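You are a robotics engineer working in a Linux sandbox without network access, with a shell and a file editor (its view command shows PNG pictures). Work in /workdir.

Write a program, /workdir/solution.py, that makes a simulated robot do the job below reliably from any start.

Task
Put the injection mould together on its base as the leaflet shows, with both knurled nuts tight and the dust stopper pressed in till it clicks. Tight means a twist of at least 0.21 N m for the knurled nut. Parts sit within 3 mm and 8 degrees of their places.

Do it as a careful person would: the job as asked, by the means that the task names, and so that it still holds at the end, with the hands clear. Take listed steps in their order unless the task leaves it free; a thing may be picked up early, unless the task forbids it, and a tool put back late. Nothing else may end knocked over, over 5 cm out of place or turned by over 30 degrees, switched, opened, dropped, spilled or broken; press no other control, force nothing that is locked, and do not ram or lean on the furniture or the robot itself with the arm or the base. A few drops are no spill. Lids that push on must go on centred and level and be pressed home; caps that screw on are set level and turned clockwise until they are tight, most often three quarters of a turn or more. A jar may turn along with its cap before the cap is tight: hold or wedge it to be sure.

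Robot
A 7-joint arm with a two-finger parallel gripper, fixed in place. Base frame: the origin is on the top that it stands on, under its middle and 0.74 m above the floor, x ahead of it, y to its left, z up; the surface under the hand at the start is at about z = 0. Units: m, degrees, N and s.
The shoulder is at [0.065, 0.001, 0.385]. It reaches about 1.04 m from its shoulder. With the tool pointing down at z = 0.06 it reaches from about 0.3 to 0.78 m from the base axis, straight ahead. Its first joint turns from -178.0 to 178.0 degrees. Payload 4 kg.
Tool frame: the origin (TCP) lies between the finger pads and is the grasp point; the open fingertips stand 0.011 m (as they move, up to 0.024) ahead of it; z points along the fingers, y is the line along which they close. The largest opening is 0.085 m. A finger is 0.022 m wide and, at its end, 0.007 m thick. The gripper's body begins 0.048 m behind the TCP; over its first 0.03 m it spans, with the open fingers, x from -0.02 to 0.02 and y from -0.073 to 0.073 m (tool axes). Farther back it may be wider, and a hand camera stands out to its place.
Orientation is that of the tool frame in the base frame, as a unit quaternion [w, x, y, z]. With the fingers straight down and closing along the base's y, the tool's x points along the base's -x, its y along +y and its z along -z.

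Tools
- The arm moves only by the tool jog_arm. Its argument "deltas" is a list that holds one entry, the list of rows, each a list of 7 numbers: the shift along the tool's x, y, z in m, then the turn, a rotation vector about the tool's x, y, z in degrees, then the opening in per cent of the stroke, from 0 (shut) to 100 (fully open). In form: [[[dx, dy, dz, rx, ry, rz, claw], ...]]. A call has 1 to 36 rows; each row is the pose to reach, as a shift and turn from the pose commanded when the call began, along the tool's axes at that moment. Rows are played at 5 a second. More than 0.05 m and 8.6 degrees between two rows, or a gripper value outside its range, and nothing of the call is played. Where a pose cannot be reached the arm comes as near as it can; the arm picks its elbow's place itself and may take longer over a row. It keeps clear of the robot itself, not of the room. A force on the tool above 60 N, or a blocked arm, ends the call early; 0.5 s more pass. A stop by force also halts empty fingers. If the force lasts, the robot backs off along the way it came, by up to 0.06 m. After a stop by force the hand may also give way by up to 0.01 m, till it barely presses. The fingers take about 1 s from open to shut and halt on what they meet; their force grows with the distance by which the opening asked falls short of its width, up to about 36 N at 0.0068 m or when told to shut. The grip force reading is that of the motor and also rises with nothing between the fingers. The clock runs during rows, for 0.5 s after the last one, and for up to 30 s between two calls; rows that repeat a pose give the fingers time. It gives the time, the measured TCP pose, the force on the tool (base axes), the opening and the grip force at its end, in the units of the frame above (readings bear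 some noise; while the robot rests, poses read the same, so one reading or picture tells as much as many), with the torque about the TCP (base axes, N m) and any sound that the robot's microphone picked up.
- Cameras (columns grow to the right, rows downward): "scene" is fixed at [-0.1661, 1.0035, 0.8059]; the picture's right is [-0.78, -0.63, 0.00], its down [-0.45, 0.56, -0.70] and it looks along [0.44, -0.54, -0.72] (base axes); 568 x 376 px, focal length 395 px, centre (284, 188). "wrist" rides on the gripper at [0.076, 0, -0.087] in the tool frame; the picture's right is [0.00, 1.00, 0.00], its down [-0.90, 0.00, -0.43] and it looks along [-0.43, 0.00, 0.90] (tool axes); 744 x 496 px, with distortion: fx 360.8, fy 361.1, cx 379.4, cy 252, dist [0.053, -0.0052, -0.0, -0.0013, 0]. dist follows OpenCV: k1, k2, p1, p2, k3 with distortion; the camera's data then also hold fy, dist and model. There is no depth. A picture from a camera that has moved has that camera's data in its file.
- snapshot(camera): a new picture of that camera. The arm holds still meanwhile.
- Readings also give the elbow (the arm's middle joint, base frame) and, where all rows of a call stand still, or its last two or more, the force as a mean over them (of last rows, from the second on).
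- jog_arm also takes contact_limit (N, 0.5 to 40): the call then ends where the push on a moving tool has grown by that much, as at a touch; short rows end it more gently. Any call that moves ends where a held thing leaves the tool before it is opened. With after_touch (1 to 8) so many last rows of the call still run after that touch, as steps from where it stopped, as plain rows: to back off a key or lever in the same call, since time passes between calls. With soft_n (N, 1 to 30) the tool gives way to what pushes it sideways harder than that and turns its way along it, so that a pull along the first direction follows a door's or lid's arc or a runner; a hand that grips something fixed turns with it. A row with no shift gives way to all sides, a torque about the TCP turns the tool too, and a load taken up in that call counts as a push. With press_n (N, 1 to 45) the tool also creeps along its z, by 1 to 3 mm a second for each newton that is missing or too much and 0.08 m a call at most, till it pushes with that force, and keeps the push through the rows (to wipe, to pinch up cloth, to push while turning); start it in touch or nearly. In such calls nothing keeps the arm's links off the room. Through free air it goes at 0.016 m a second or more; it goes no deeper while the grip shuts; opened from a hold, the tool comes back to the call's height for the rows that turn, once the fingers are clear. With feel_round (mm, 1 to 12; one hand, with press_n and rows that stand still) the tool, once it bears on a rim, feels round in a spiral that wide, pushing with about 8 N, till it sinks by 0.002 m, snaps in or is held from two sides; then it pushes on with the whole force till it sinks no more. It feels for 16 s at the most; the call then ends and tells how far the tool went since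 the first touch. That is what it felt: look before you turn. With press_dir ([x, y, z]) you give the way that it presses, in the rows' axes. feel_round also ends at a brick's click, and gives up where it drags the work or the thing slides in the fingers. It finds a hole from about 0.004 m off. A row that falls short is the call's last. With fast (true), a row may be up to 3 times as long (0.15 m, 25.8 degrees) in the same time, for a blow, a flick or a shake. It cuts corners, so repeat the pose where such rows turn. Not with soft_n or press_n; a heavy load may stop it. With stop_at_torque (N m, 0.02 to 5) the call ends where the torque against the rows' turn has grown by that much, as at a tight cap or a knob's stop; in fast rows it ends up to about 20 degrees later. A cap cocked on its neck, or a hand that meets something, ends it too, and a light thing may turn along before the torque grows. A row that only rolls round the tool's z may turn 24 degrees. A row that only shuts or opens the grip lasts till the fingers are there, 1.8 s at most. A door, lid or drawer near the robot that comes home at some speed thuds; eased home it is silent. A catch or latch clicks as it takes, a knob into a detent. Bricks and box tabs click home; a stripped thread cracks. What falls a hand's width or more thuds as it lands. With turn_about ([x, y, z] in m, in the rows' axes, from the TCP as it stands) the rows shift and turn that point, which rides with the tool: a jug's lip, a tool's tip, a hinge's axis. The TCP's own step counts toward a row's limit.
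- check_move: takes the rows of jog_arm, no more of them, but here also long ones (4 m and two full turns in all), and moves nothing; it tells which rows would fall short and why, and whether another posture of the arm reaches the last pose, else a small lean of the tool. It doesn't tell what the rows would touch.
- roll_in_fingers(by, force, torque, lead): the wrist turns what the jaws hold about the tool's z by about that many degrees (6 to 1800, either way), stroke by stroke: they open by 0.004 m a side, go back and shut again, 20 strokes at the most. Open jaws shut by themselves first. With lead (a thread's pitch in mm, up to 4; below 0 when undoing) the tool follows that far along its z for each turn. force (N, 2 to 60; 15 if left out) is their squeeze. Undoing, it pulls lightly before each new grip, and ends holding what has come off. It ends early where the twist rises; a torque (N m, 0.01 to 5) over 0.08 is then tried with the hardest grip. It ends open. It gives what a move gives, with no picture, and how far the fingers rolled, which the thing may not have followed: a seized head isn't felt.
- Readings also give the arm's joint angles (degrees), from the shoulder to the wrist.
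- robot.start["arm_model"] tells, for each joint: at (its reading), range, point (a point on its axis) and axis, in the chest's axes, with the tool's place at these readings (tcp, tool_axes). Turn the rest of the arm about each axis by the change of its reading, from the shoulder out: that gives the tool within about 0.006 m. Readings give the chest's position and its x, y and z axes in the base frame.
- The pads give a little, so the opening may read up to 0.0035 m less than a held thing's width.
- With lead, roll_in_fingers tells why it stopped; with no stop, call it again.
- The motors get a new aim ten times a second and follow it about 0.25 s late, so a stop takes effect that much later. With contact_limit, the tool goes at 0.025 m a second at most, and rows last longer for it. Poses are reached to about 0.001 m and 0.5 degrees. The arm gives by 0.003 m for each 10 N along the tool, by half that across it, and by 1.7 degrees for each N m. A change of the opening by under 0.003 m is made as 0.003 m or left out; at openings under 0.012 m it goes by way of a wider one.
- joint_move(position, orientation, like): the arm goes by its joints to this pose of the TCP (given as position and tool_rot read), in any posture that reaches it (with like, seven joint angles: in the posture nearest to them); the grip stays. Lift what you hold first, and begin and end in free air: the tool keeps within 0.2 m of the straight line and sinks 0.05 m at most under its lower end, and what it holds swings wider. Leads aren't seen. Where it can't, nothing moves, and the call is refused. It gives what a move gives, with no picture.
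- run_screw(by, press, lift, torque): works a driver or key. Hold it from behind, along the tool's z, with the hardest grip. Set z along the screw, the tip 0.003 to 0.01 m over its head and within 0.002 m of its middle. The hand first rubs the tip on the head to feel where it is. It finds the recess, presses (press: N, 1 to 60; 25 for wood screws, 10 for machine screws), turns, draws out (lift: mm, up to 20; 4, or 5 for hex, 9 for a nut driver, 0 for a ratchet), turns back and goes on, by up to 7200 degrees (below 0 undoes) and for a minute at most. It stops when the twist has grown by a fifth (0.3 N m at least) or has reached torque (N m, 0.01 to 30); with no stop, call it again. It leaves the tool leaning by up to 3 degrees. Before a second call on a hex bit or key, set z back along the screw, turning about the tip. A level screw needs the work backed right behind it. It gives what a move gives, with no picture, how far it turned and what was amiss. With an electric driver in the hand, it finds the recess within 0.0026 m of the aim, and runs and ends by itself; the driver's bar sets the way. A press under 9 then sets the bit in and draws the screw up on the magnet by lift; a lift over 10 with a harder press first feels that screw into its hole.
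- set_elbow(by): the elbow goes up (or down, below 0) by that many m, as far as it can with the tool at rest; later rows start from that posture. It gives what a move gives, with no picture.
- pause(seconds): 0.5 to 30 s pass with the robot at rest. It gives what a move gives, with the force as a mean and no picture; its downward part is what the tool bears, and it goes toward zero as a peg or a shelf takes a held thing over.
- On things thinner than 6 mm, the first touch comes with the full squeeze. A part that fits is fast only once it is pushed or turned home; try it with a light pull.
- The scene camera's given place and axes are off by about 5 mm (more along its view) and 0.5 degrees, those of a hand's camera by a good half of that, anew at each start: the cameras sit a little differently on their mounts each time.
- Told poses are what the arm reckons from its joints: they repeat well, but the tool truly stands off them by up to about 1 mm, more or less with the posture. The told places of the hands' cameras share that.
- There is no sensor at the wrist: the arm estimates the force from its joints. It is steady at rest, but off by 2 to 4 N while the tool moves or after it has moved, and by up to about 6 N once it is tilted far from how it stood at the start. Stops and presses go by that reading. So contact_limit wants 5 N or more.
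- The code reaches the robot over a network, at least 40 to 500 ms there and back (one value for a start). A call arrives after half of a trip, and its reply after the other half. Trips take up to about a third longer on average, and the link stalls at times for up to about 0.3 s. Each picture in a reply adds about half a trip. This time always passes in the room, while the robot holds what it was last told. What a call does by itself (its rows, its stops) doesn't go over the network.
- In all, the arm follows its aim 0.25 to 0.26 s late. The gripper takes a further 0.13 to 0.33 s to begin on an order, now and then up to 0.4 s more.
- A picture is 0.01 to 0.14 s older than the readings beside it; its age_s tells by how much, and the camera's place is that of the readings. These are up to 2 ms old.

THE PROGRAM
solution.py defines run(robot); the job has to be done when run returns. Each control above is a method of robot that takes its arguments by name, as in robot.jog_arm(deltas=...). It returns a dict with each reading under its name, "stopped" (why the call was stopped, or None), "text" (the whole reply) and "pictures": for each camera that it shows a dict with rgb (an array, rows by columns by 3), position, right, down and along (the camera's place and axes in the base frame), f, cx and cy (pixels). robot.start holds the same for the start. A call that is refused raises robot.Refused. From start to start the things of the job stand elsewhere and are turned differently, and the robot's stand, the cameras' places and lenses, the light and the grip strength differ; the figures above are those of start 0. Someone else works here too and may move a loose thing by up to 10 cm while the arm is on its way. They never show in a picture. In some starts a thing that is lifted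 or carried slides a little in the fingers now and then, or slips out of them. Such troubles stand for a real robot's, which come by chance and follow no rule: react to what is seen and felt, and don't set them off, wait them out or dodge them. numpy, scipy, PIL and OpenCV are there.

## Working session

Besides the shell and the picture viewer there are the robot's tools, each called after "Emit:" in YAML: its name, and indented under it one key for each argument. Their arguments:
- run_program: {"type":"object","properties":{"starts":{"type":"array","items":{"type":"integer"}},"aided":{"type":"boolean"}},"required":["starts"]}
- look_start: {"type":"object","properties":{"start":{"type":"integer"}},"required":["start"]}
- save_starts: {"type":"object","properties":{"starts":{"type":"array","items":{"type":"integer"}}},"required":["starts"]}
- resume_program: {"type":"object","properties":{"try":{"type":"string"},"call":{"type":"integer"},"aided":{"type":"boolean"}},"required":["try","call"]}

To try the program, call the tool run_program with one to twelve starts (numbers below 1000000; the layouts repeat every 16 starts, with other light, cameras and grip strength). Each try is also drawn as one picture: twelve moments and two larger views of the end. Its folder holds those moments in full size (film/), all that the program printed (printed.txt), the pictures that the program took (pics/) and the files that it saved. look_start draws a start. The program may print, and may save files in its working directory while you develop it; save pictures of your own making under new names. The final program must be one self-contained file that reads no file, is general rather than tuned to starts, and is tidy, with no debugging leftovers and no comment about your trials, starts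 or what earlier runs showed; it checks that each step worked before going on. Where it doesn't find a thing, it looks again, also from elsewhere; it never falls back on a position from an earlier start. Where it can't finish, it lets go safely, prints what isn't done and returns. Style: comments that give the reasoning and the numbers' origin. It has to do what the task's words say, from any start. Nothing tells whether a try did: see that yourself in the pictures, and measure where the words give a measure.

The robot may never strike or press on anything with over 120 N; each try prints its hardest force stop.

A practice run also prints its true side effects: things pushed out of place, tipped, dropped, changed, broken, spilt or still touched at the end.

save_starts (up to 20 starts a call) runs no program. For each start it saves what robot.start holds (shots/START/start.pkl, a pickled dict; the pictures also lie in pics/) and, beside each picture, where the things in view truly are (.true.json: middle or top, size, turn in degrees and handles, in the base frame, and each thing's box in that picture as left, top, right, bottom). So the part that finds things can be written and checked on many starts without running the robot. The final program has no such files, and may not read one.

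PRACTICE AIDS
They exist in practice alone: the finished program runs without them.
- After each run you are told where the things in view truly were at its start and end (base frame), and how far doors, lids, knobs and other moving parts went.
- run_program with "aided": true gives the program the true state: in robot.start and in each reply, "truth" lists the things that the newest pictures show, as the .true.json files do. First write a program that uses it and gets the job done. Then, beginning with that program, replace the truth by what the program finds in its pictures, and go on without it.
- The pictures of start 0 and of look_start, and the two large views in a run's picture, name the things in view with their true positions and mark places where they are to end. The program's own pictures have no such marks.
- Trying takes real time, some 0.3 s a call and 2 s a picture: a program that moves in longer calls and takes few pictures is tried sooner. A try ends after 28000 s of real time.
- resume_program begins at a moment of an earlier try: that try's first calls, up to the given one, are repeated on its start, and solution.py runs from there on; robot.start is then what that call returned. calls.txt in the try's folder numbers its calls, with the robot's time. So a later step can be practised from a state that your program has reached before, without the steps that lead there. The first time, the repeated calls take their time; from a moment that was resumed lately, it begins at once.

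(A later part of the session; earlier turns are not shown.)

View /tmp/g.png

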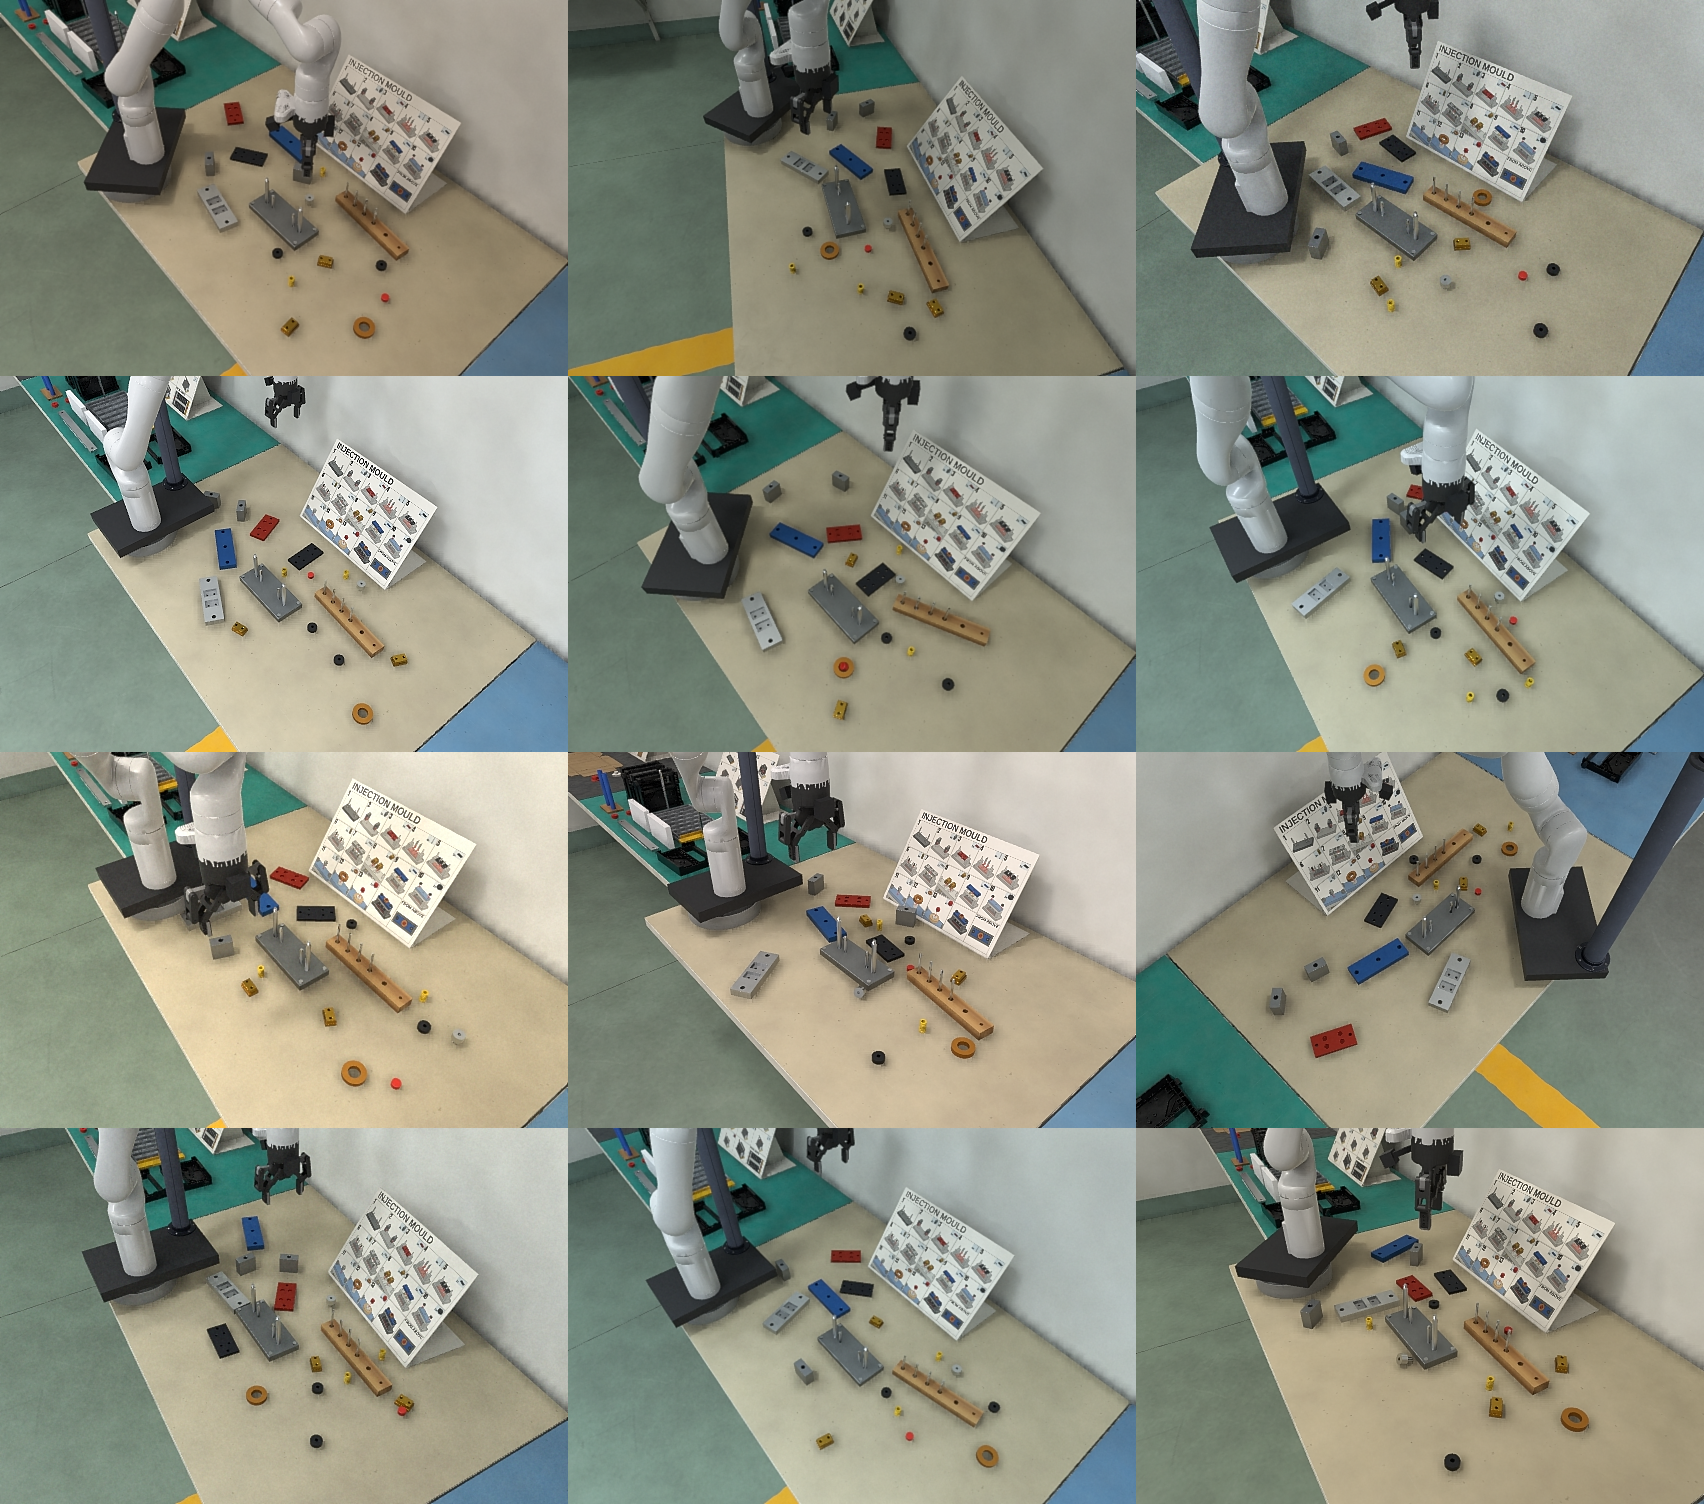

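```bash
mkdir -p /workdir/dev && cd /workdir && cat > dev/lib0.py <<'E'
import numpy as np, cv2, pickle
from scipy.spatial.transform import Rotation as Rot
def q2R(q): return Rot.from_quat([q[1],q[2],q[3],q[0]]).as_matrix()
def R2q(R):
    x,y,z,w=Rot.from_matrix(R).as_quat(); return [w,x,y,z]
def Rz(a): return Rot.from_euler('z',a,degrees=True).as_matrix()
def Ry(a): return Rot.from_euler('y',a,degrees=True).as_matrix()
def Rx(a): return Rot.from_euler('x',a,degrees=True).as_matrix()
DOWN=np.diag([-1.,1,-1])
def down(yaw,pitch=0): return Rz(yaw)@Ry(-pitch)@DOWN   # pitch>0: fingers point away from the camera side
class Arm:
    def __init__(s,robot):
        s.r=robot; s.last=robot.start
        s.p=np.array(robot.start['position']); s.R=q2R(robot.start['tool_rot']); s.g=100; s.n=0
    def rows(s,p,R,g,step=0.045,ang=8):
        d=s.R.T@(np.array(p)-s.p); rv=Rot.from_matrix(s.R.T@R).as_rotvec(degrees=True)
        n=int(max(1,np.ceil(np.linalg.norm(d)/step),np.ceil(np.linalg.norm(rv)/ang)))
        return [[*(d*k/n),*(rv*k/n),g] for k in range(1,n+1)]
    def go(s,p,R=None,g=None,**kw):
        R=s.R if R is None else R; g=s.g if g is None else g
        step=kw.pop('step',0.045)
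        rows=s.rows(p,R,g,step)
        rows=[[float(v) for v in r] for r in rows]
        s.last=s.r.jog_arm(deltas=[rows[:36]],**kw); s.g=g
        s.p=np.array(s.last['position']); s.R=q2R(s.last['tool_rot'])
        return s.last
    def snap(s,name,cam='wrist'):
        r=s.r.snapshot(camera=cam)
        pickle.dump(r,open(f'{name}.pkl','wb'))
        return r
CAM=np.array([0.076,0,-0.087]); ALONG=np.array([-0.4304,0,0.9026])
def view(target,dist,yaw,pitch):
    R=down(yaw,pitch); c=np.array(target)-R@ALONG*dist
    return c-R@CAM,R
E
cat > /tmp/m.py <<'E'
import pickle,numpy as np
d=pickle.load(open('/workdir/shots/0/start.pkl','rb'))
def hit(c,u,v,z=0):
    r=c['along']+c['right']*(u-c['cx'])/c['f']+c['down']*(v-c['cy'])/c['f']
    return c['position']+r*(z-c['position'][2])/r[2]
s=d['pictures']['scene'];w=d['pictures']['wrist']
k=568/749
print(hit(s,237*k,258*k),hit(s,368*k,160*k))
print(hit(w,445,448),hit(w,190,452), hit(w,310,308,0.016))
for z in (.15,.18,.2,.22): print(hit(s,157*k,124*k,z),hit(s,316*k,46*k,z))
E
python3 /tmp/m.py
```

```text
[0.53331448 0.60071929 0.        ] [0.53725817 0.15956413 0.        ]
[0.53328569 0.62707556 0.        ] [0.54386839 0.18307011 0.        ] [0.23235111 0.42091956 0.016     ]
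[0.86769255 0.51335728 0.15      ] [ 0.85960266 -0.00427669  0.15      ]
[0.82040824 0.53577576 0.18      ] [0.81268837 0.04181769 0.18      ]
[0.78888537 0.55072141 0.2       ] [0.78141218 0.07254727 0.2       ]
[0.7573625  0.56566706 0.22      ] [0.75013599 0.10327685 0.22      ]
```

Emit:
look_start:
  start: 8

```text
time: 0.0
position: [0.5222, 0.1496, 0.4002]
tool_rot: [0.0, 0.0, 1.0, 0.0]
ft_force: [0.0, 0.0, 0.0]
wrist_torque: [0.0, 0.0, 0.0]
width: 0.0851
grasp_force: 0.1
joint angles: [-7.3, 31.0, -43.9, 74.5, 21.1, 82.6, 145.1]
elbow: [0.27, -0.034, 0.748]
chest position: [-0.0001, -0.0, 0.3849]
chest axes: [[1.0, 0.0, 0.0], [0.0, 1.0, 0.0], [0.0, 0.0, 1.0]]
pictures: runs/002_start8/pics/000_scene.png, runs/002_start8/pics/000_wrist.png
```

```bash
cd /workdir && cat > dev/e1.py <<'E'
def run(robot):
    a=Arm(robot)
    # leaflet
    c=np.array([0.62,0.39,0.13])
    for i,(dy,dz) in enumerate([(0,0),(0.11,0.06),(-0.11,0.06),(0.11,-0.06),(-0.11,-0.06)]):
        t=c+np.array([dz*0.6,dy,dz*0.8])
        p,R=view(t,0.40 if i==0 else 0.24,0,30)
        p=p+np.array([0,0,0.0])
        r=a.go(p,R); print(r['text'])
        a.snap(f'leaf{i}')
    a.go(a.p+[-0.05,0,0.1])
    for i,(t,yaw) in enumerate([((0.232,0.421,0.03),0),((0.232,0.421,0.03),90),((0.117,0.577,0.01),0),((0.129,0.391,0.01),0),((0.435,0.539,0.01),0),((0.387,0.40,0.02),0),((0.23,0.27,0.01),0)]):
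        p,R=view(t,0.25,yaw,0)
        r=a.go(p,R); print(r['position'],r['stopped'])
        a.snap(f'v{i}')
E
cat dev/lib0.py dev/e1.py > solution.py
```

```text
(no output)
```

Emit:
run_program:
  starts: [0]
  aided: true

```text
start 0: the program ran to its end; ended at 29 s after 25 calls; force stops 0; side effects: none; picture: runs/003_start0/film.png
truly, at the start (base frame, m): ejector plate middle [0.435, 0.539, 0.006], turned 32.0 degrees; retainer plate middle [0.129, 0.391, 0.005], turned 122.0 degrees; core plate middle [0.117, 0.577, 0.01], turned -98.0 degrees; cavity plate middle [0.259, 0.628, 0.009], turned 129.0 degrees; ejector pin middle [0.399, 0.372, 0.048], turned -107.0 degrees; ejector pin middle [0.387, 0.334, 0.048], turned -107.0 degrees; ejector pin middle [0.376, 0.296, 0.048], turned -107.0 degrees; ejector pin middle [0.364, 0.257, 0.048], turned -107.0 degrees; spacer block middle [0.237, 0.823, 0.026], turned -75.0 degrees; core insert middle [0.165, 0.28, 0.01], turned 136.0 degrees; spacer block middle [0.344, 0.835, 0.026], turned 131.0 degrees; return spring middle [0.409, 0.07, 0.015], turned 104.0 degrees; core insert middle [0.351, 0.077, 0.01], turned 54.0 degrees; sprue bush middle [0.387, 0.447, 0.017], turned 36.0 degrees; locating ring middle [0.001, 0.285, 0.006], turned -67.0 degrees; knurled nut middle [0.259, 0.252, 0.008], turned -126.0 degrees
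truly, at the end (base frame, m): ejector plate middle [0.435, 0.539, 0.006], turned 32.0 degrees; retainer plate middle [0.129, 0.391, 0.005], turned 122.0 degrees; core plate middle [0.117, 0.577, 0.01], turned -98.0 degrees; cavity plate middle [0.259, 0.628, 0.009], turned 129.0 degrees; ejector pin middle [0.399, 0.372, 0.048], turned -107.0 degrees; ejector pin middle [0.387, 0.334, 0.048], turned -107.0 degrees; ejector pin middle [0.376, 0.296, 0.048], turned -107.0 degrees; ejector pin middle [0.364, 0.257, 0.048], turned -107.0 degrees; spacer block middle [0.237, 0.823, 0.026], turned -75.0 degrees; core insert middle [0.165, 0.28, 0.01], turned 136.0 degrees; spacer block middle [0.344, 0.835, 0.026], turned 131.0 degrees; return spring middle [0.409, 0.07, 0.015], turned 104.0 degrees; core insert middle [0.351, 0.077, 0.01], turned 54.0 degrees; sprue bush middle [0.387, 0.447, 0.017], turned 36.0 degrees; locating ring middle [0.001, 0.285, 0.006], turned -67.0 degrees; knurled nut middle [0.259, 0.252, 0.008], turned -126.0 degrees
time: 2.4
position: [0.4006, 0.39, 0.3186]
tool_rot: [0.255, -0.002, 0.967, 0.001]
ft_force: [-0.3, 0.2, -0.4]
wrist_torque: [-0.13, -0.08, -0.14]
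width: 0.0852
grasp_force: 0.1
joint angles: [79.7, 25.1, 21.9, 101.1, 24.5, 42.9, 103.1]
elbow: [0.0981, 0.1759, 0.7648]
joints allow a turn about the tool's z of: [220.0, -90.0]
chest position: [0.0001, -0.0, 0.3848]
chest axes: [[1.0, 0.0, 0.0], [0.0, 1.0, 0.0], [0.0, 0.0, 1.0]]
time: 4.0
position: [0.5678, 0.5002, 0.2782]
tool_rot: [0.259, 0.002, 0.966, -0.003]
ft_force: [-0.3, 1.6, 0.9]
wrist_torque: [-0.1, -0.01, -0.19]
width: 0.0852
grasp_force: 0.0
joint angles: [61.6, 49.8, 15.2, 61.8, 15.8, 52.4, 118.5]
elbow: [0.2179, 0.2809, 0.6549]
joints allow a turn about the tool's z of: [330.0, -70.0]
chest position: [0.0001, -0.0, 0.3848]
chest axes: [[1.0, -0.0001, 0.0], [0.0001, 1.0, 0.0], [0.0, 0.0, 1.0]]
time: 6.4
position: [0.5676, 0.2802, 0.2761]
tool_rot: [0.264, 0.001, 0.965, 0.001]
ft_force: [0.1, 0.2, -0.8]
wrist_torque: [0.11, -0.14, -0.14]
width: 0.0852
grasp_force: 0.1
joint angles: [50.3, 30.5, 17.4, 101.4, 21.3, 25.8, 125.4]
elbow: [0.202, 0.1619, 0.746]
joints allow a turn about the tool's z of: [360.0, -80.0]
chest position: [0.0001, -0.0, 0.3848]
chest axes: [[1.0, 0.0, 0.0], [0.0, 1.0, 0.0], [0.0, 0.0, 1.0]]
time: 9.0
position: [0.4957, 0.4982, 0.1812]
tool_rot: [0.258, 0.0, 0.966, 0.0]
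ft_force: [-0.9, -0.1, -1.1]
wrist_torque: [0.19, -0.19, -0.21]
width: 0.0852
grasp_force: 0.0
joint angles: [70.8, 52.1, 19.4, 78.3, 17.6, 37.2, 106.6]
elbow: [0.1751, 0.3129, 0.6419]
joints allow a turn about the tool's z of: [340.0, -90.0]
chest position: [0.0001, -0.0, 0.3848]
chest axes: [[1.0, 0.0, 0.0], [0.0, 1.0, 0.0], [0.0, 0.0, 1.0]]
time: 11.4
position: [0.4951, 0.2816, 0.1801]
tool_rot: [0.258, 0.0, 0.966, 0.0]
ft_force: [-0.8, -0.7, 0.4]
wrist_torque: [0.3, -0.34, 0.01]
width: 0.0852
grasp_force: 0.1
joint angles: [64.8, 38.3, 28.4, 116.1, 26.3, 8.1, 109.5]
elbow: [0.1778, 0.2361, 0.7129]
joints allow a turn about the tool's z of: [360.0, -110.0]
chest position: [0.0001, -0.0, 0.3848]
chest axes: [[1.0, 0.0, 0.0], [0.0, 1.0, 0.0], [0.0, 0.0, 1.0]]
[0.1993, 0.4207, 0.1682] None
[0.2326, 0.3893, 0.1691] None
[0.0863, 0.5778, 0.1481] None
[0.0985, 0.3902, 0.1486] None
[0.4036, 0.5392, 0.147] None
[0.3538, 0.4003, 0.1582] None
[0.1989, 0.2695, 0.1494] None
```

```bash
cd /workdir/runs/003_start0; ls . pics film; cat calls.txt | head -8; python3 -c "
import cv2,numpy as np,glob
f=sorted(glob.glob('pics/*wrist.png'));print(f)
"
```

```text
.:
calls.txt
film
film.png
leaf0.pkl
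leaf1.pkl
leaf2.pkl
leaf3.pkl
leaf4.pkl
pics
printed.txt
solution.py
v0.pkl
v1.pkl
v2.pkl
v3.pkl
v4.pkl
v5.pkl
v6.pkl

film:
00_0s.png
01_0s.png
02_6s.png
03_6s.png
04_11s.png
05_11s.png
06_18s.png
07_18s.png
08_26s.png
09_26s.png
10_29s.png
11_29s.png

pics:
000_scene.json
000_scene.png
000_wrist.json
000_wrist.png
002_wrist.json
002_wrist.png
004_wrist.json
004_wrist.png
007_wrist.json
007_wrist.png
009_wrist.json
009_wrist.png
012_wrist.json
012_wrist.png
015_wrist.json
015_wrist.png
018_wrist.json
018_wrist.png
020_wrist.json
020_wrist.png
022_wrist.json
022_wrist.png
025_wrist.json
025_wrist.png
027_wrist.json
027_wrist.png
029_wrist.json
029_wrist.png
1 2.4 s jog_arm
2 2.4 s snapshot
3 4.0 s jog_arm
4 4.0 s snapshot
5 6.4 s jog_arm
6 6.5 s snapshot
7 9.0 s jog_arm
8 9.1 s snapshot
['pics/000_wrist.png', 'pics/002_wrist.png', 'pics/004_wrist.png', 'pics/007_wrist.png', 'pics/009_wrist.png', 'pics/012_wrist.png', 'pics/015_wrist.png', 'pics/018_wrist.png', 'pics/020_wrist.png', 'pics/022_wrist.png', 'pics/025_wrist.png', 'pics/027_wrist.png', 'pics/029_wrist.png']
```

```bash
cd /workdir/runs/003_start0; python3 -c "
import cv2,numpy as np,glob
I=[cv2.rotate(cv2.imread(f'pics/{n}_wrist.png'),cv2.ROTATE_180) for n in ['004','007','009','012']]
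cv2.imwrite('/tmp/a.png',np.vstack([np.hstack(I[:2]),np.hstack(I[2:])]))
cv2.imwrite('/tmp/b.png',cv2.resize(cv2.rotate(cv2.imread('pics/002_wrist.png'),cv2.ROTATE_180),None,fx=2,fy=2,interpolation=cv2.INTER_CUBIC))
"
```

```text
(no output)
```

View /tmp/a.png

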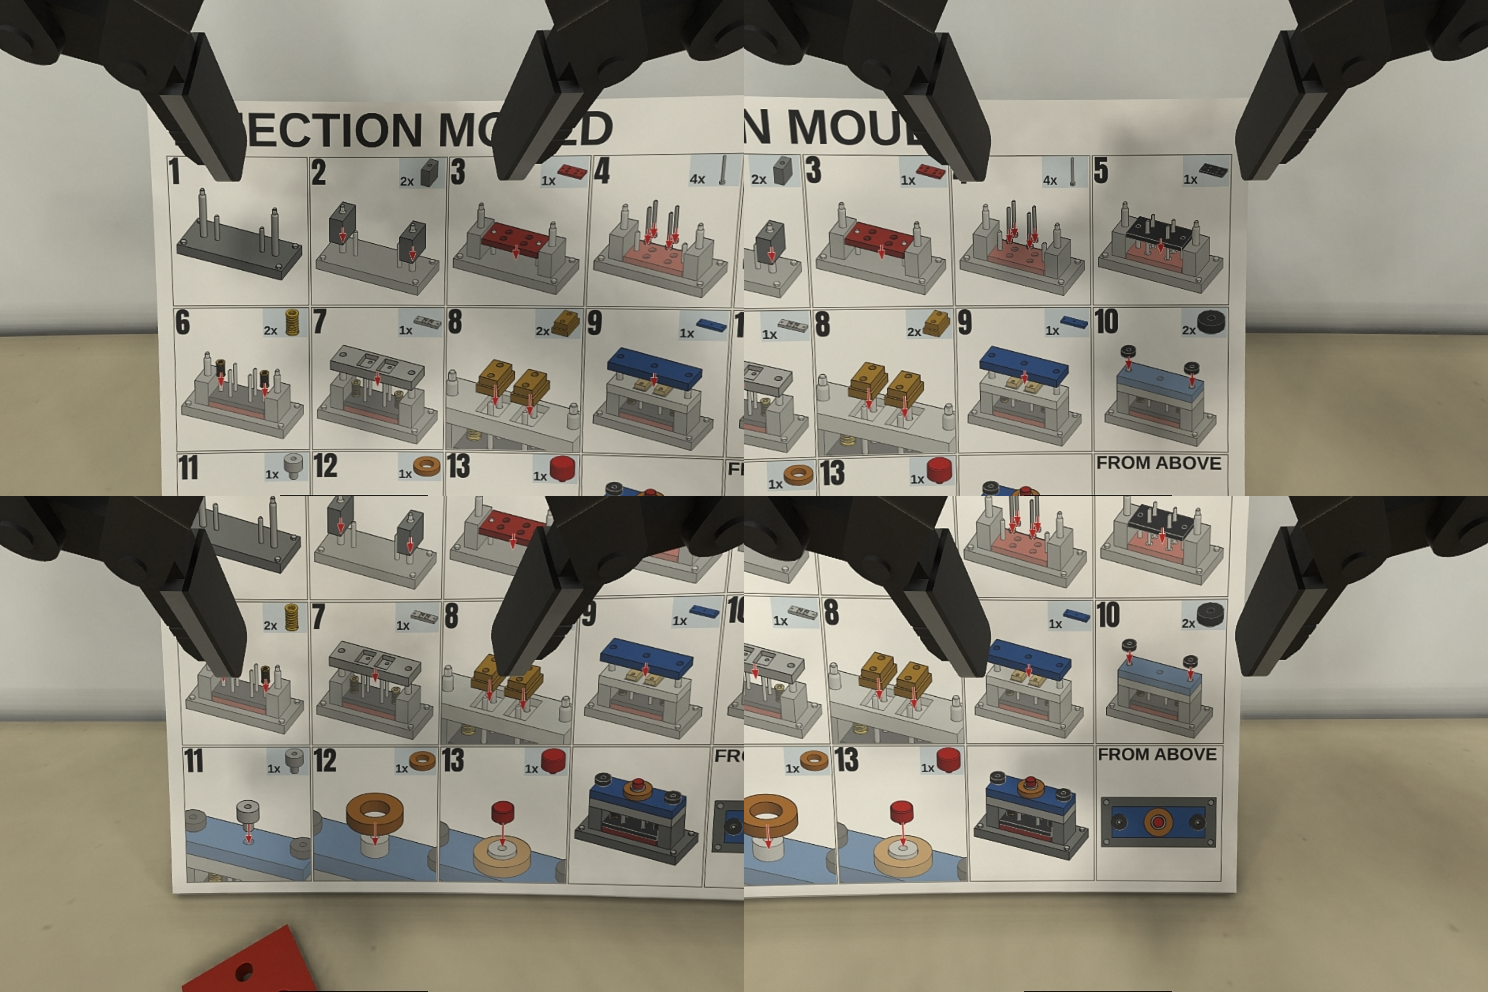

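```bash
cd /workdir/runs/003_start0; python3 -c "
import cv2,numpy as np,glob,pickle
I=[cv2.imread(f'pics/{n}_wrist.png') for n in ['015','018','020','022','027','029']]
cv2.imwrite('/tmp/a.png',np.vstack([np.hstack(I[:2]),np.hstack(I[2:4]),np.hstack(I[4:])]))
for n in (0,5,6):
  d=pickle.load(open(f'v{n}.pkl','rb'));print(d.keys())
  for t in d['truth']: print(t)
"
```

```text
dict_keys(['stopped', 'text', 'taken', 'truth', 'pictures'])
{'name': 'ejector plate', 'centre': [0.435, 0.539, 0.006], 'size': [0.11, 0.056, 0.012], 'yaw': 32.0, 'tilt': 0, 'foot_top_z': [0.0, 0.012]}
{'name': 'retainer plate', 'centre': [0.129, 0.391, 0.005], 'size': [0.11, 0.056, 0.01], 'yaw': 122.0, 'tilt': 0, 'foot_top_z': [0.0, 0.01]}
{'name': 'core plate', 'centre': [0.117, 0.577, 0.01], 'size': [0.166, 0.056, 0.02], 'yaw': -98.0, 'tilt': 0, 'foot_top_z': [0.0, 0.02]}
{'name': 'cavity plate', 'centre': [0.259, 0.628, 0.009], 'size': [0.166, 0.056, 0.018], 'yaw': 129.0, 'tilt': 0, 'foot_top_z': [0.0, 0.018]}
{'name': 'ejector pin', 'centre': [0.399, 0.372, 0.048], 'size': [0.012, 0.012, 0.076], 'yaw': -107.0, 'tilt': 0, 'foot_top_z': [0.01, 0.086]}
{'name': 'ejector pin', 'centre': [0.387, 0.334, 0.048], 'size': [0.012, 0.012, 0.076], 'yaw': -107.0, 'tilt': 0, 'foot_top_z': [0.01, 0.086]}
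{'name': 'ejector pin', 'centre': [0.376, 0.296, 0.048], 'size': [0.012, 0.012, 0.076], 'yaw': -107.0, 'tilt': 0, 'foot_top_z': [0.01, 0.086]}
{'name': 'ejector pin', 'centre': [0.364, 0.257, 0.048], 'size': [0.012, 0.012, 0.076], 'yaw': -107.0, 'tilt': 0, 'foot_top_z': [0.01, 0.086]}
{'name': 'spacer block', 'centre': [0.237, 0.823, 0.026], 'size': [0.026, 0.056, 0.052], 'yaw': -75.0, 'tilt': 0, 'foot_top_z': [0.0, 0.052]}
{'name': 'core insert', 'centre': [0.165, 0.28, 0.01], 'size': [0.026, 0.04, 0.02], 'yaw': 136.0, 'tilt': 0, 'foot_top_z': [0.0, 0.02]}
{'name': 'spacer block', 'centre': [0.344, 0.835, 0.026], 'size': [0.026, 0.056, 0.052], 'yaw': 131.0, 'tilt': 0, 'foot_top_z': [0.0, 0.052]}
{'name': 'return spring', 'centre': [0.409, 0.07, 0.015], 'size': [0.016, 0.016, 0.029], 'yaw': 104.0, 'tilt': 0, 'foot_top_z': [0.0, 0.029]}
{'name': 'core insert', 'centre': [0.351, 0.077, 0.01], 'size': [0.026, 0.04, 0.02], 'yaw': 54.0, 'tilt': 0, 'foot_top_z': [0.0, 0.02]}
{'name': 'sprue bush', 'centre': [0.387, 0.447, 0.017], 'size': [0.026, 0.026, 0.034], 'yaw': 36.0, 'tilt': 0, 'foot_top_z': [0.0, 0.034]}
{'name': 'locating ring', 'centre': [0.001, 0.285, 0.006], 'size': [0.052, 0.052, 0.012], 'yaw': -67.0, 'tilt': 0, 'foot_top_z': [0.0, 0.012]}
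{'name': 'knurled nut', 'centre': [0.259, 0.252, 0.008], 'size': [0.03, 0.03, 0.016], 'yaw': -126.0, 'tilt': 0, 'foot_top_z': [0.0, 0.016]}
dict_keys(['stopped', 'text', 'taken', 'truth', 'pictures'])
{'name': 'ejector plate', 'centre': [0.435, 0.539, 0.006], 'size': [0.11, 0.056, 0.012], 'yaw': 32.0, 'tilt': 0, 'foot_top_z': [0.0, 0.012]}
{'name': 'retainer plate', 'centre': [0.129, 0.391, 0.005], 'size': [0.11, 0.056, 0.01], 'yaw': 122.0, 'tilt': 0, 'foot_top_z': [0.0, 0.01]}
{'name': 'core plate', 'centre': [0.117, 0.577, 0.01], 'size': [0.166, 0.056, 0.02], 'yaw': -98.0, 'tilt': 0, 'foot_top_z': [0.0, 0.02]}
{'name': 'cavity plate', 'centre': [0.259, 0.628, 0.009], 'size': [0.166, 0.056, 0.018], 'yaw': 129.0, 'tilt': 0, 'foot_top_z': [0.0, 0.018]}
{'name': 'ejector pin', 'centre': [0.399, 0.372, 0.048], 'size': [0.012, 0.012, 0.076], 'yaw': -107.0, 'tilt': 0, 'foot_top_z': [0.01, 0.086]}
{'name': 'ejector pin', 'centre': [0.387, 0.334, 0.048], 'size': [0.012, 0.012, 0.076], 'yaw': -107.0, 'tilt': 0, 'foot_top_z': [0.01, 0.086]}
{'name': 'ejector pin', 'centre': [0.376, 0.296, 0.048], 'size': [0.012, 0.012, 0.076], 'yaw': -107.0, 'tilt': 0, 'foot_top_z': [0.01, 0.086]}
{'name': 'ejector pin', 'centre': [0.364, 0.257, 0.048], 'size': [0.012, 0.012, 0.076], 'yaw': -107.0, 'tilt': 0, 'foot_top_z': [0.01, 0.086]}
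{'name': 'spacer block', 'centre': [0.237, 0.823, 0.026], 'size': [0.026, 0.056, 0.052], 'yaw': -75.0, 'tilt': 0, 'foot_top_z': [0.0, 0.052]}
{'name': 'core insert', 'centre': [0.165, 0.28, 0.01], 'size': [0.026, 0.04, 0.02], 'yaw': 136.0, 'tilt': 0, 'foot_top_z': [0.0, 0.02]}
{'name': 'spacer block', 'centre': [0.344, 0.835, 0.026], 'size': [0.026, 0.056, 0.052], 'yaw': 131.0, 'tilt': 0, 'foot_top_z': [0.0, 0.052]}
{'name': 'return spring', 'centre': [0.409, 0.07, 0.015], 'size': [0.016, 0.016, 0.029], 'yaw': 104.0, 'tilt': 0, 'foot_top_z': [0.0, 0.029]}
{'name': 'core insert', 'centre': [0.351, 0.077, 0.01], 'size': [0.026, 0.04, 0.02], 'yaw': 54.0, 'tilt': 0, 'foot_top_z': [0.0, 0.02]}
{'name': 'sprue bush', 'centre': [0.387, 0.447, 0.017], 'size': [0.026, 0.026, 0.034], 'yaw': 36.0, 'tilt': 0, 'foot_top_z': [0.0, 0.034]}
{'name': 'locating ring', 'centre': [0.001, 0.285, 0.006], 'size': [0.052, 0.052, 0.012], 'yaw': -67.0, 'tilt': 0, 'foot_top_z': [0.0, 0.012]}
{'name': 'knurled nut', 'centre': [0.259, 0.252, 0.008], 'size': [0.03, 0.03, 0.016], 'yaw': -126.0, 'tilt': 0, 'foot_top_z': [0.0, 0.016]}
dict_keys(['stopped', 'text', 'taken', 'truth', 'pictures'])
{'name': 'ejector plate', 'centre': [0.435, 0.539, 0.006], 'size': [0.11, 0.056, 0.012], 'yaw': 32.0, 'tilt': 0, 'foot_top_z': [0.0, 0.012]}
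{'name': 'retainer plate', 'centre': [0.129, 0.391, 0.005], 'size': [0.11, 0.056, 0.01], 'yaw': 122.0, 'tilt': 0, 'foot_top_z': [0.0, 0.01]}
{'name': 'core plate', 'centre': [0.117, 0.577, 0.01], 'size': [0.166, 0.056, 0.02], 'yaw': -98.0, 'tilt': 0, 'foot_top_z': [0.0, 0.02]}
{'name': 'cavity plate', 'centre': [0.259, 0.628, 0.009], 'size': [0.166, 0.056, 0.018], 'yaw': 129.0, 'tilt': 0, 'foot_top_z': [0.0, 0.018]}
{'name': 'ejector pin', 'centre': [0.399, 0.372, 0.048], 'size': [0.012, 0.012, 0.076], 'yaw': -107.0, 'tilt': 0, 'foot_top_z': [0.01, 0.086]}
{'name': 'ejector pin', 'centre': [0.387, 0.334, 0.048], 'size': [0.012, 0.012, 0.076], 'yaw': -107.0, 'tilt': 0, 'foot_top_z': [0.01, 0.086]}
{'name': 'ejector pin', 'centre': [0.376, 0.296, 0.048], 'size': [0.012, 0.012, 0.076], 'yaw': -107.0, 'tilt': 0, 'foot_top_z': [0.01, 0.086]}
{'name': 'ejector pin', 'centre': [0.364, 0.257, 0.048], 'size': [0.012, 0.012, 0.076], 'yaw': -107.0, 'tilt': 0, 'foot_top_z': [0.01, 0.086]}
{'name': 'spacer block', 'centre': [0.237, 0.823, 0.026], 'size': [0.026, 0.056, 0.052], 'yaw': -75.0, 'tilt': 0, 'foot_top_z': [0.0, 0.052]}
{'name': 'core insert', 'centre': [0.165, 0.28, 0.01], 'size': [0.026, 0.04, 0.02], 'yaw': 136.0, 'tilt': 0, 'foot_top_z': [0.0, 0.02]}
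{'name': 'spacer block', 'centre': [0.344, 0.835, 0.026], 'size': [0.026, 0.056, 0.052], 'yaw': 131.0, 'tilt': 0, 'foot_top_z': [0.0, 0.052]}
{'name': 'return spring', 'centre': [0.409, 0.07, 0.015], 'size': [0.016, 0.016, 0.029], 'yaw': 104.0, 'tilt': 0, 'foot_top_z': [0.0, 0.029]}
{'name': 'core insert', 'centre': [0.351, 0.077, 0.01], 'size': [0.026, 0.04, 0.02], 'yaw': 54.0, 'tilt': 0, 'foot_top_z': [0.0, 0.02]}
{'name': 'sprue bush', 'centre': [0.387, 0.447, 0.017], 'size': [0.026, 0.026, 0.034], 'yaw': 36.0, 'tilt': 0, 'foot_top_z': [0.0, 0.034]}
{'name': 'locating ring', 'centre': [0.001, 0.285, 0.006], 'size': [0.052, 0.052, 0.012], 'yaw': -67.0, 'tilt': 0, 'foot_top_z': [0.0, 0.012]}
{'name': 'knurled nut', 'centre': [0.259, 0.252, 0.008], 'size': [0.03, 0.03, 0.016], 'yaw': -126.0, 'tilt': 0, 'foot_top_z': [0.0, 0.016]}
```

View /tmp/a.png

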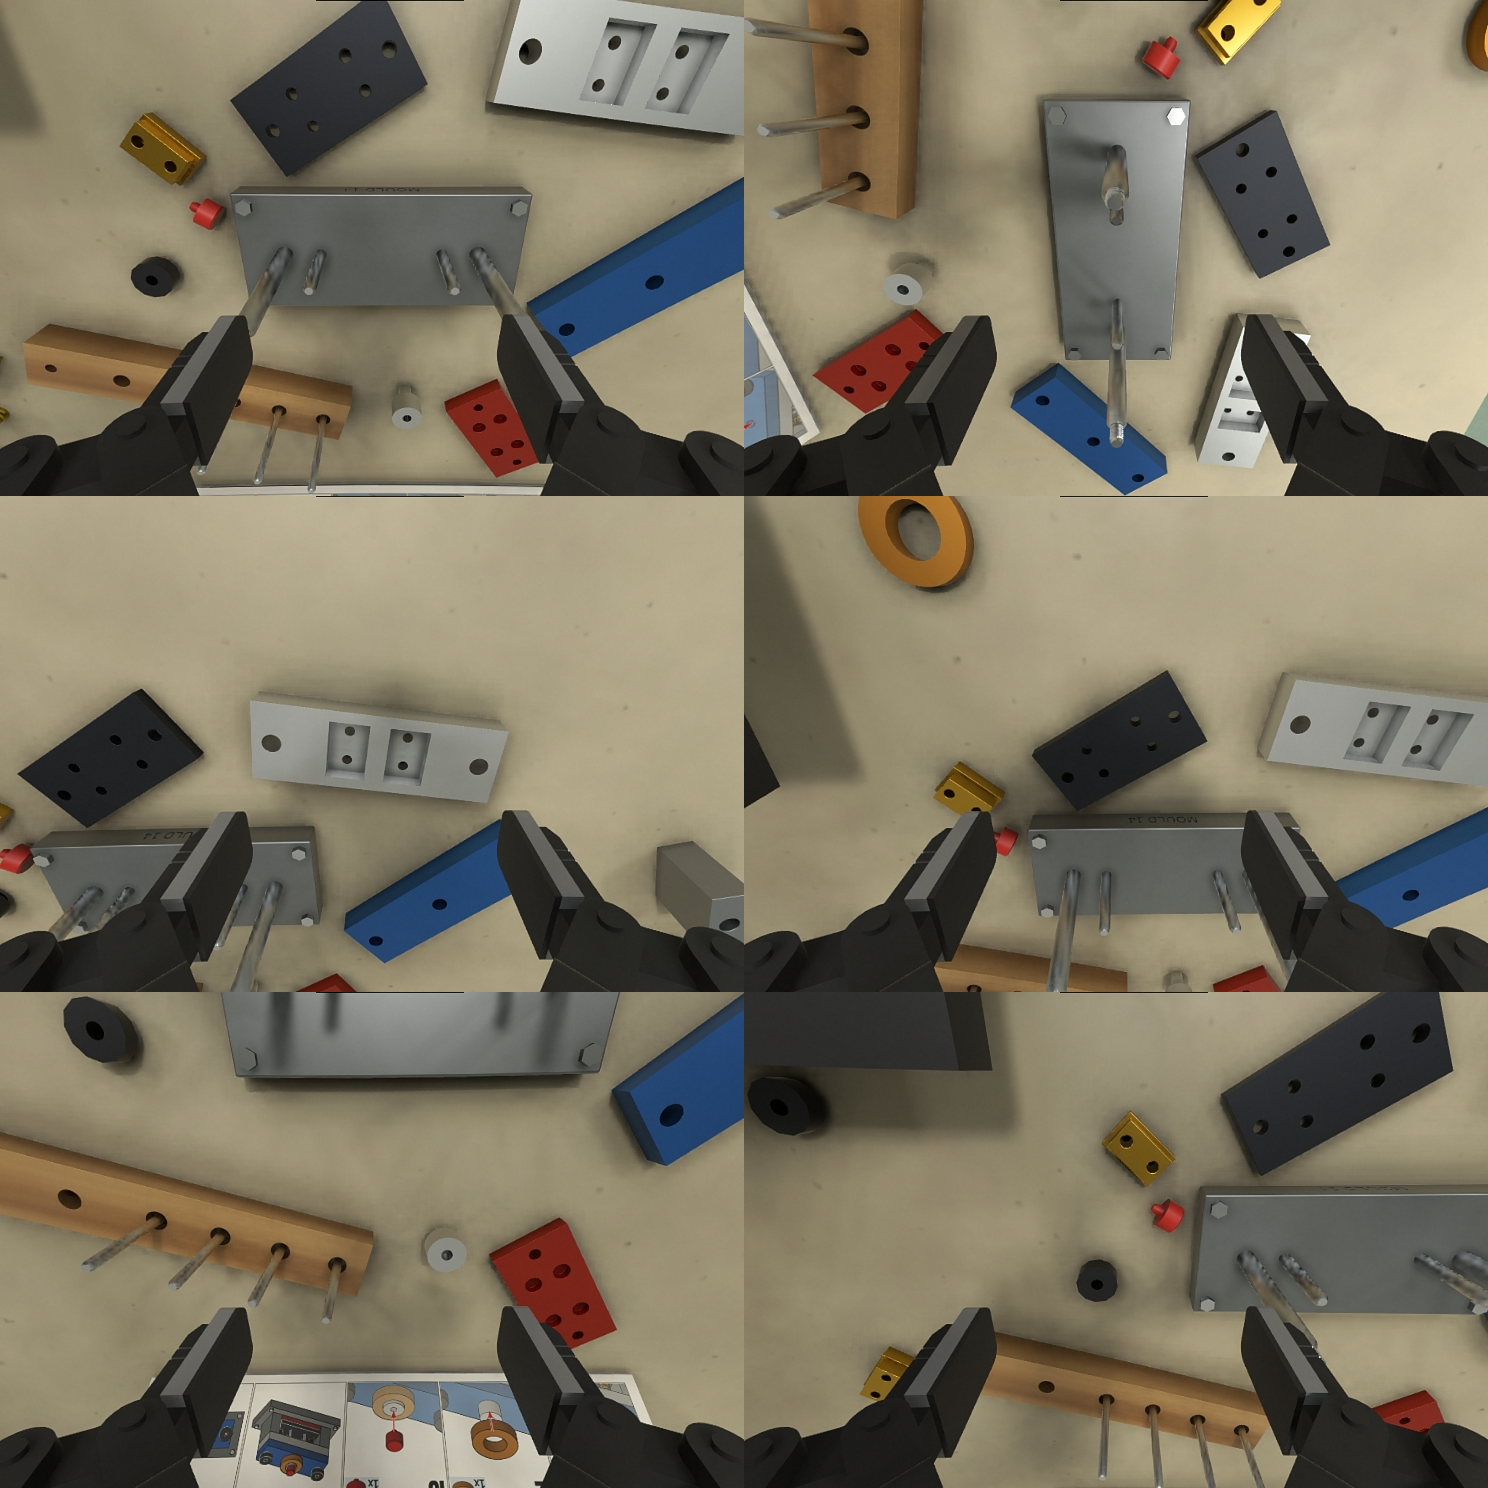

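```bash
cd /workdir && cat > dev/lib0.py <<'E'
import numpy as np, cv2, pickle
from scipy.spatial.transform import Rotation as Rot
LOG=open('log.txt','w')
def log(*a): print(*a,file=LOG,flush=True)
np.set_printoptions(precision=4,suppress=True,linewidth=200)
def q2R(q): return Rot.from_quat([q[1],q[2],q[3],q[0]]).as_matrix()
def R2q(R):
    x,y,z,w=Rot.from_matrix(R).as_quat(); return [w,x,y,z]
def Rz(a): return Rot.from_euler('z',a,degrees=True).as_matrix()
def Ry(a): return Rot.from_euler('y',a,degrees=True).as_matrix()
def Rx(a): return Rot.from_euler('x',a,degrees=True).as_matrix()
DOWN=np.diag([-1.,1,-1])
def down(yaw,pitch=0): return Rz(yaw)@Ry(-pitch)@DOWN   # pitch>0: fingers point away from the camera side
class Arm:
    def __init__(s,robot):
        s.r=robot; s.last=robot.start
        s.p=np.array(robot.start['position']); s.R=q2R(robot.start['tool_rot']); s.g=100; s.n=0
    def rows(s,p,R,g,step=0.045,ang=8):
        d=s.R.T@(np.array(p)-s.p); rv=Rot.from_matrix(s.R.T@R).as_rotvec(degrees=True)
        n=int(max(1,np.ceil(np.linalg.norm(d)/step),np.ceil(np.linalg.norm(rv)/ang)))
        return [[*(d*k/n),*(rv*k/n),g] for k in range(1,n+1)]
    def go(s,p=None,R=None,g=None,hold=2,**kw):
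        p=s.p if p is None else np.array(p,float)
        R=s.R if R is None else R; g=s.g if g is None else g
        step=kw.pop('step',0.045)
        rows=s.rows(p,R,g,step); rows+=[rows[-1]]*hold
        rows=[[float(v) for v in r] for r in rows]
        s.last=s.r.jog_arm(deltas=[rows[:36]],**kw); s.g=g
        s.p,s.R=p,R
        s.report()
        if s.last['stopped']: s.sync()
        return s.last
    def sync(s): s.p=np.array(s.last['position']); s.R=q2R(s.last['tool_rot'])
    def report(s):
        l=s.last
        log('t',l['time'],'p',np.array(l['position']),'err mm',(np.array(l['position'])-s.p)*1000,'deg',Rot.from_matrix(q2R(l['tool_rot'])@s.R.T).as_rotvec(degrees=True).round(2),'F',l['ft_force'],'w',l['width'],l['grasp_force'],'q',l['joint angles'],l['stopped'] or '')
    def snap(s,name,cam='wrist'):
        r=s.r.snapshot(camera=cam); r['pose']=s.last
        pickle.dump(r,open(f'{name}.pkl','wb'))
        return r
CAM=np.array([0.076,0,-0.087]); ALONG=np.array([-0.4304,0,0.9026])
def view(target,dist,yaw,pitch):
    R=down(yaw,pitch); c=np.array(target)-R@ALONG*dist
    return c-R@CAM,R
E
cat > dev/e2.py <<'E'
def run(robot):
    a=Arm(robot)
    a.go([0.0,0.6,0.1],down(90))
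    for g in (100,80,66,50,35,20,8,0):
        a.go(g=g,hold=4); r=a.snap(f'g{g}')
    log(r['text'])
    a.go([0.0,0.6,0.2],g=100)
    B=np.array([0.232,0.421,0.05])
    for i,yaw in enumerate((135,90,45,0,-45,-90,-135)):
        a.go(*view(B,0.25,yaw,0)); a.snap(f'base{i}')
    a.go(*view(B,0.25,-45,0))
    a.go(*view(B+[0,0,0.02],0.22,0,30)); a.snap(f'base7')
    a.snap('scene0','scene')
    a.go([a.p[0],a.p[1],0.2],down(0))
    things=dict(core=(0.117,0.577,0.02),cav=(0.259,0.628,0.018),ej=(0.435,0.539,0.012),bush=(0.387,0.447,0.02),pin=(0.387,0.334,0.05),ins2=(0.351,0.077,0.01),spring=(0.409,0.07,0.015),nut=(0.259,0.252,0.01),ins=(0.165,0.28,0.01),ret=(0.129,0.391,0.01),ring=(0.001,0.285,0.01))
    for n,t in things.items():
        for k,(yaw,d) in enumerate(((0,0.17),(80,0.17))):
            p,R=view(t,d if n not in('pin','bush') else 0.2,yaw,0)
            a.go([a.p[0],a.p[1],0.2],hold=0); a.go([p[0],p[1],0.2],R,hold=0); a.go(p,R,contact_limit=None) if 0 else a.go(p,R)
            a.snap(f'{n}{k}')
    a.go([a.p[0],a.p[1],0.25],hold=0)
    a.go([0.36,0.15,0.25],down(0))
    a.go(*view([0.15,0.1,0],0.35,180,20)); a.snap('stand0')
E
cat dev/lib0.py dev/e2.py > solution.py
```

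```text
(no output)
```

Emit:
run_program:
  starts: [0]

```text
start 0: the program ran to its end; ended at 178 s after 129 calls; force stops 0; side effects: none; picture: runs/004_start0/film.png
truly, at the start (base frame, m): ejector plate middle [0.435, 0.539, 0.006], turned 32.0 degrees; retainer plate middle [0.129, 0.391, 0.005], turned 122.0 degrees; core plate middle [0.117, 0.577, 0.01], turned -98.0 degrees; cavity plate middle [0.259, 0.628, 0.009], turned 129.0 degrees; ejector pin middle [0.399, 0.372, 0.048], turned -107.0 degrees; ejector pin middle [0.387, 0.334, 0.048], turned -107.0 degrees; ejector pin middle [0.376, 0.296, 0.048], turned -107.0 degrees; ejector pin middle [0.364, 0.257, 0.048], turned -107.0 degrees; spacer block middle [0.237, 0.823, 0.026], turned -75.0 degrees; core insert middle [0.165, 0.28, 0.01], turned 136.0 degrees; spacer block middle [0.344, 0.835, 0.026], turned 131.0 degrees; return spring middle [0.409, 0.07, 0.015], turned 104.0 degrees; core insert middle [0.351, 0.077, 0.01], turned 54.0 degrees; sprue bush middle [0.387, 0.447, 0.017], turned 36.0 degrees; locating ring middle [0.001, 0.285, 0.006], turned -67.0 degrees; knurled nut middle [0.259, 0.252, 0.008], turned -126.0 degrees
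truly, at the end (base frame, m): ejector plate middle [0.435, 0.539, 0.006], turned 32.0 degrees; retainer plate middle [0.129, 0.391, 0.005], turned 122.0 degrees; core plate middle [0.117, 0.577, 0.01], turned -98.0 degrees; cavity plate middle [0.259, 0.628, 0.009], turned 129.0 degrees; ejector pin middle [0.399, 0.372, 0.048], turned -107.0 degrees; ejector pin middle [0.387, 0.334, 0.048], turned -107.0 degrees; ejector pin middle [0.376, 0.296, 0.048], turned -107.0 degrees; ejector pin middle [0.364, 0.257, 0.048], turned -107.0 degrees; spacer block middle [0.237, 0.823, 0.026], turned -75.0 degrees; return spring middle [0.14, 0.026, 0.015], turned -118.0 degrees; core insert middle [0.165, 0.28, 0.01], turned 136.0 degrees; spacer block middle [0.344, 0.835, 0.026], turned 131.0 degrees; return spring middle [0.409, 0.07, 0.015], turned 104.0 degrees; core insert middle [0.351, 0.077, 0.01], turned 54.0 degrees; sprue bush middle [0.387, 0.447, 0.017], turned 36.0 degrees; locating ring middle [0.001, 0.285, 0.006], turned -67.0 degrees
```

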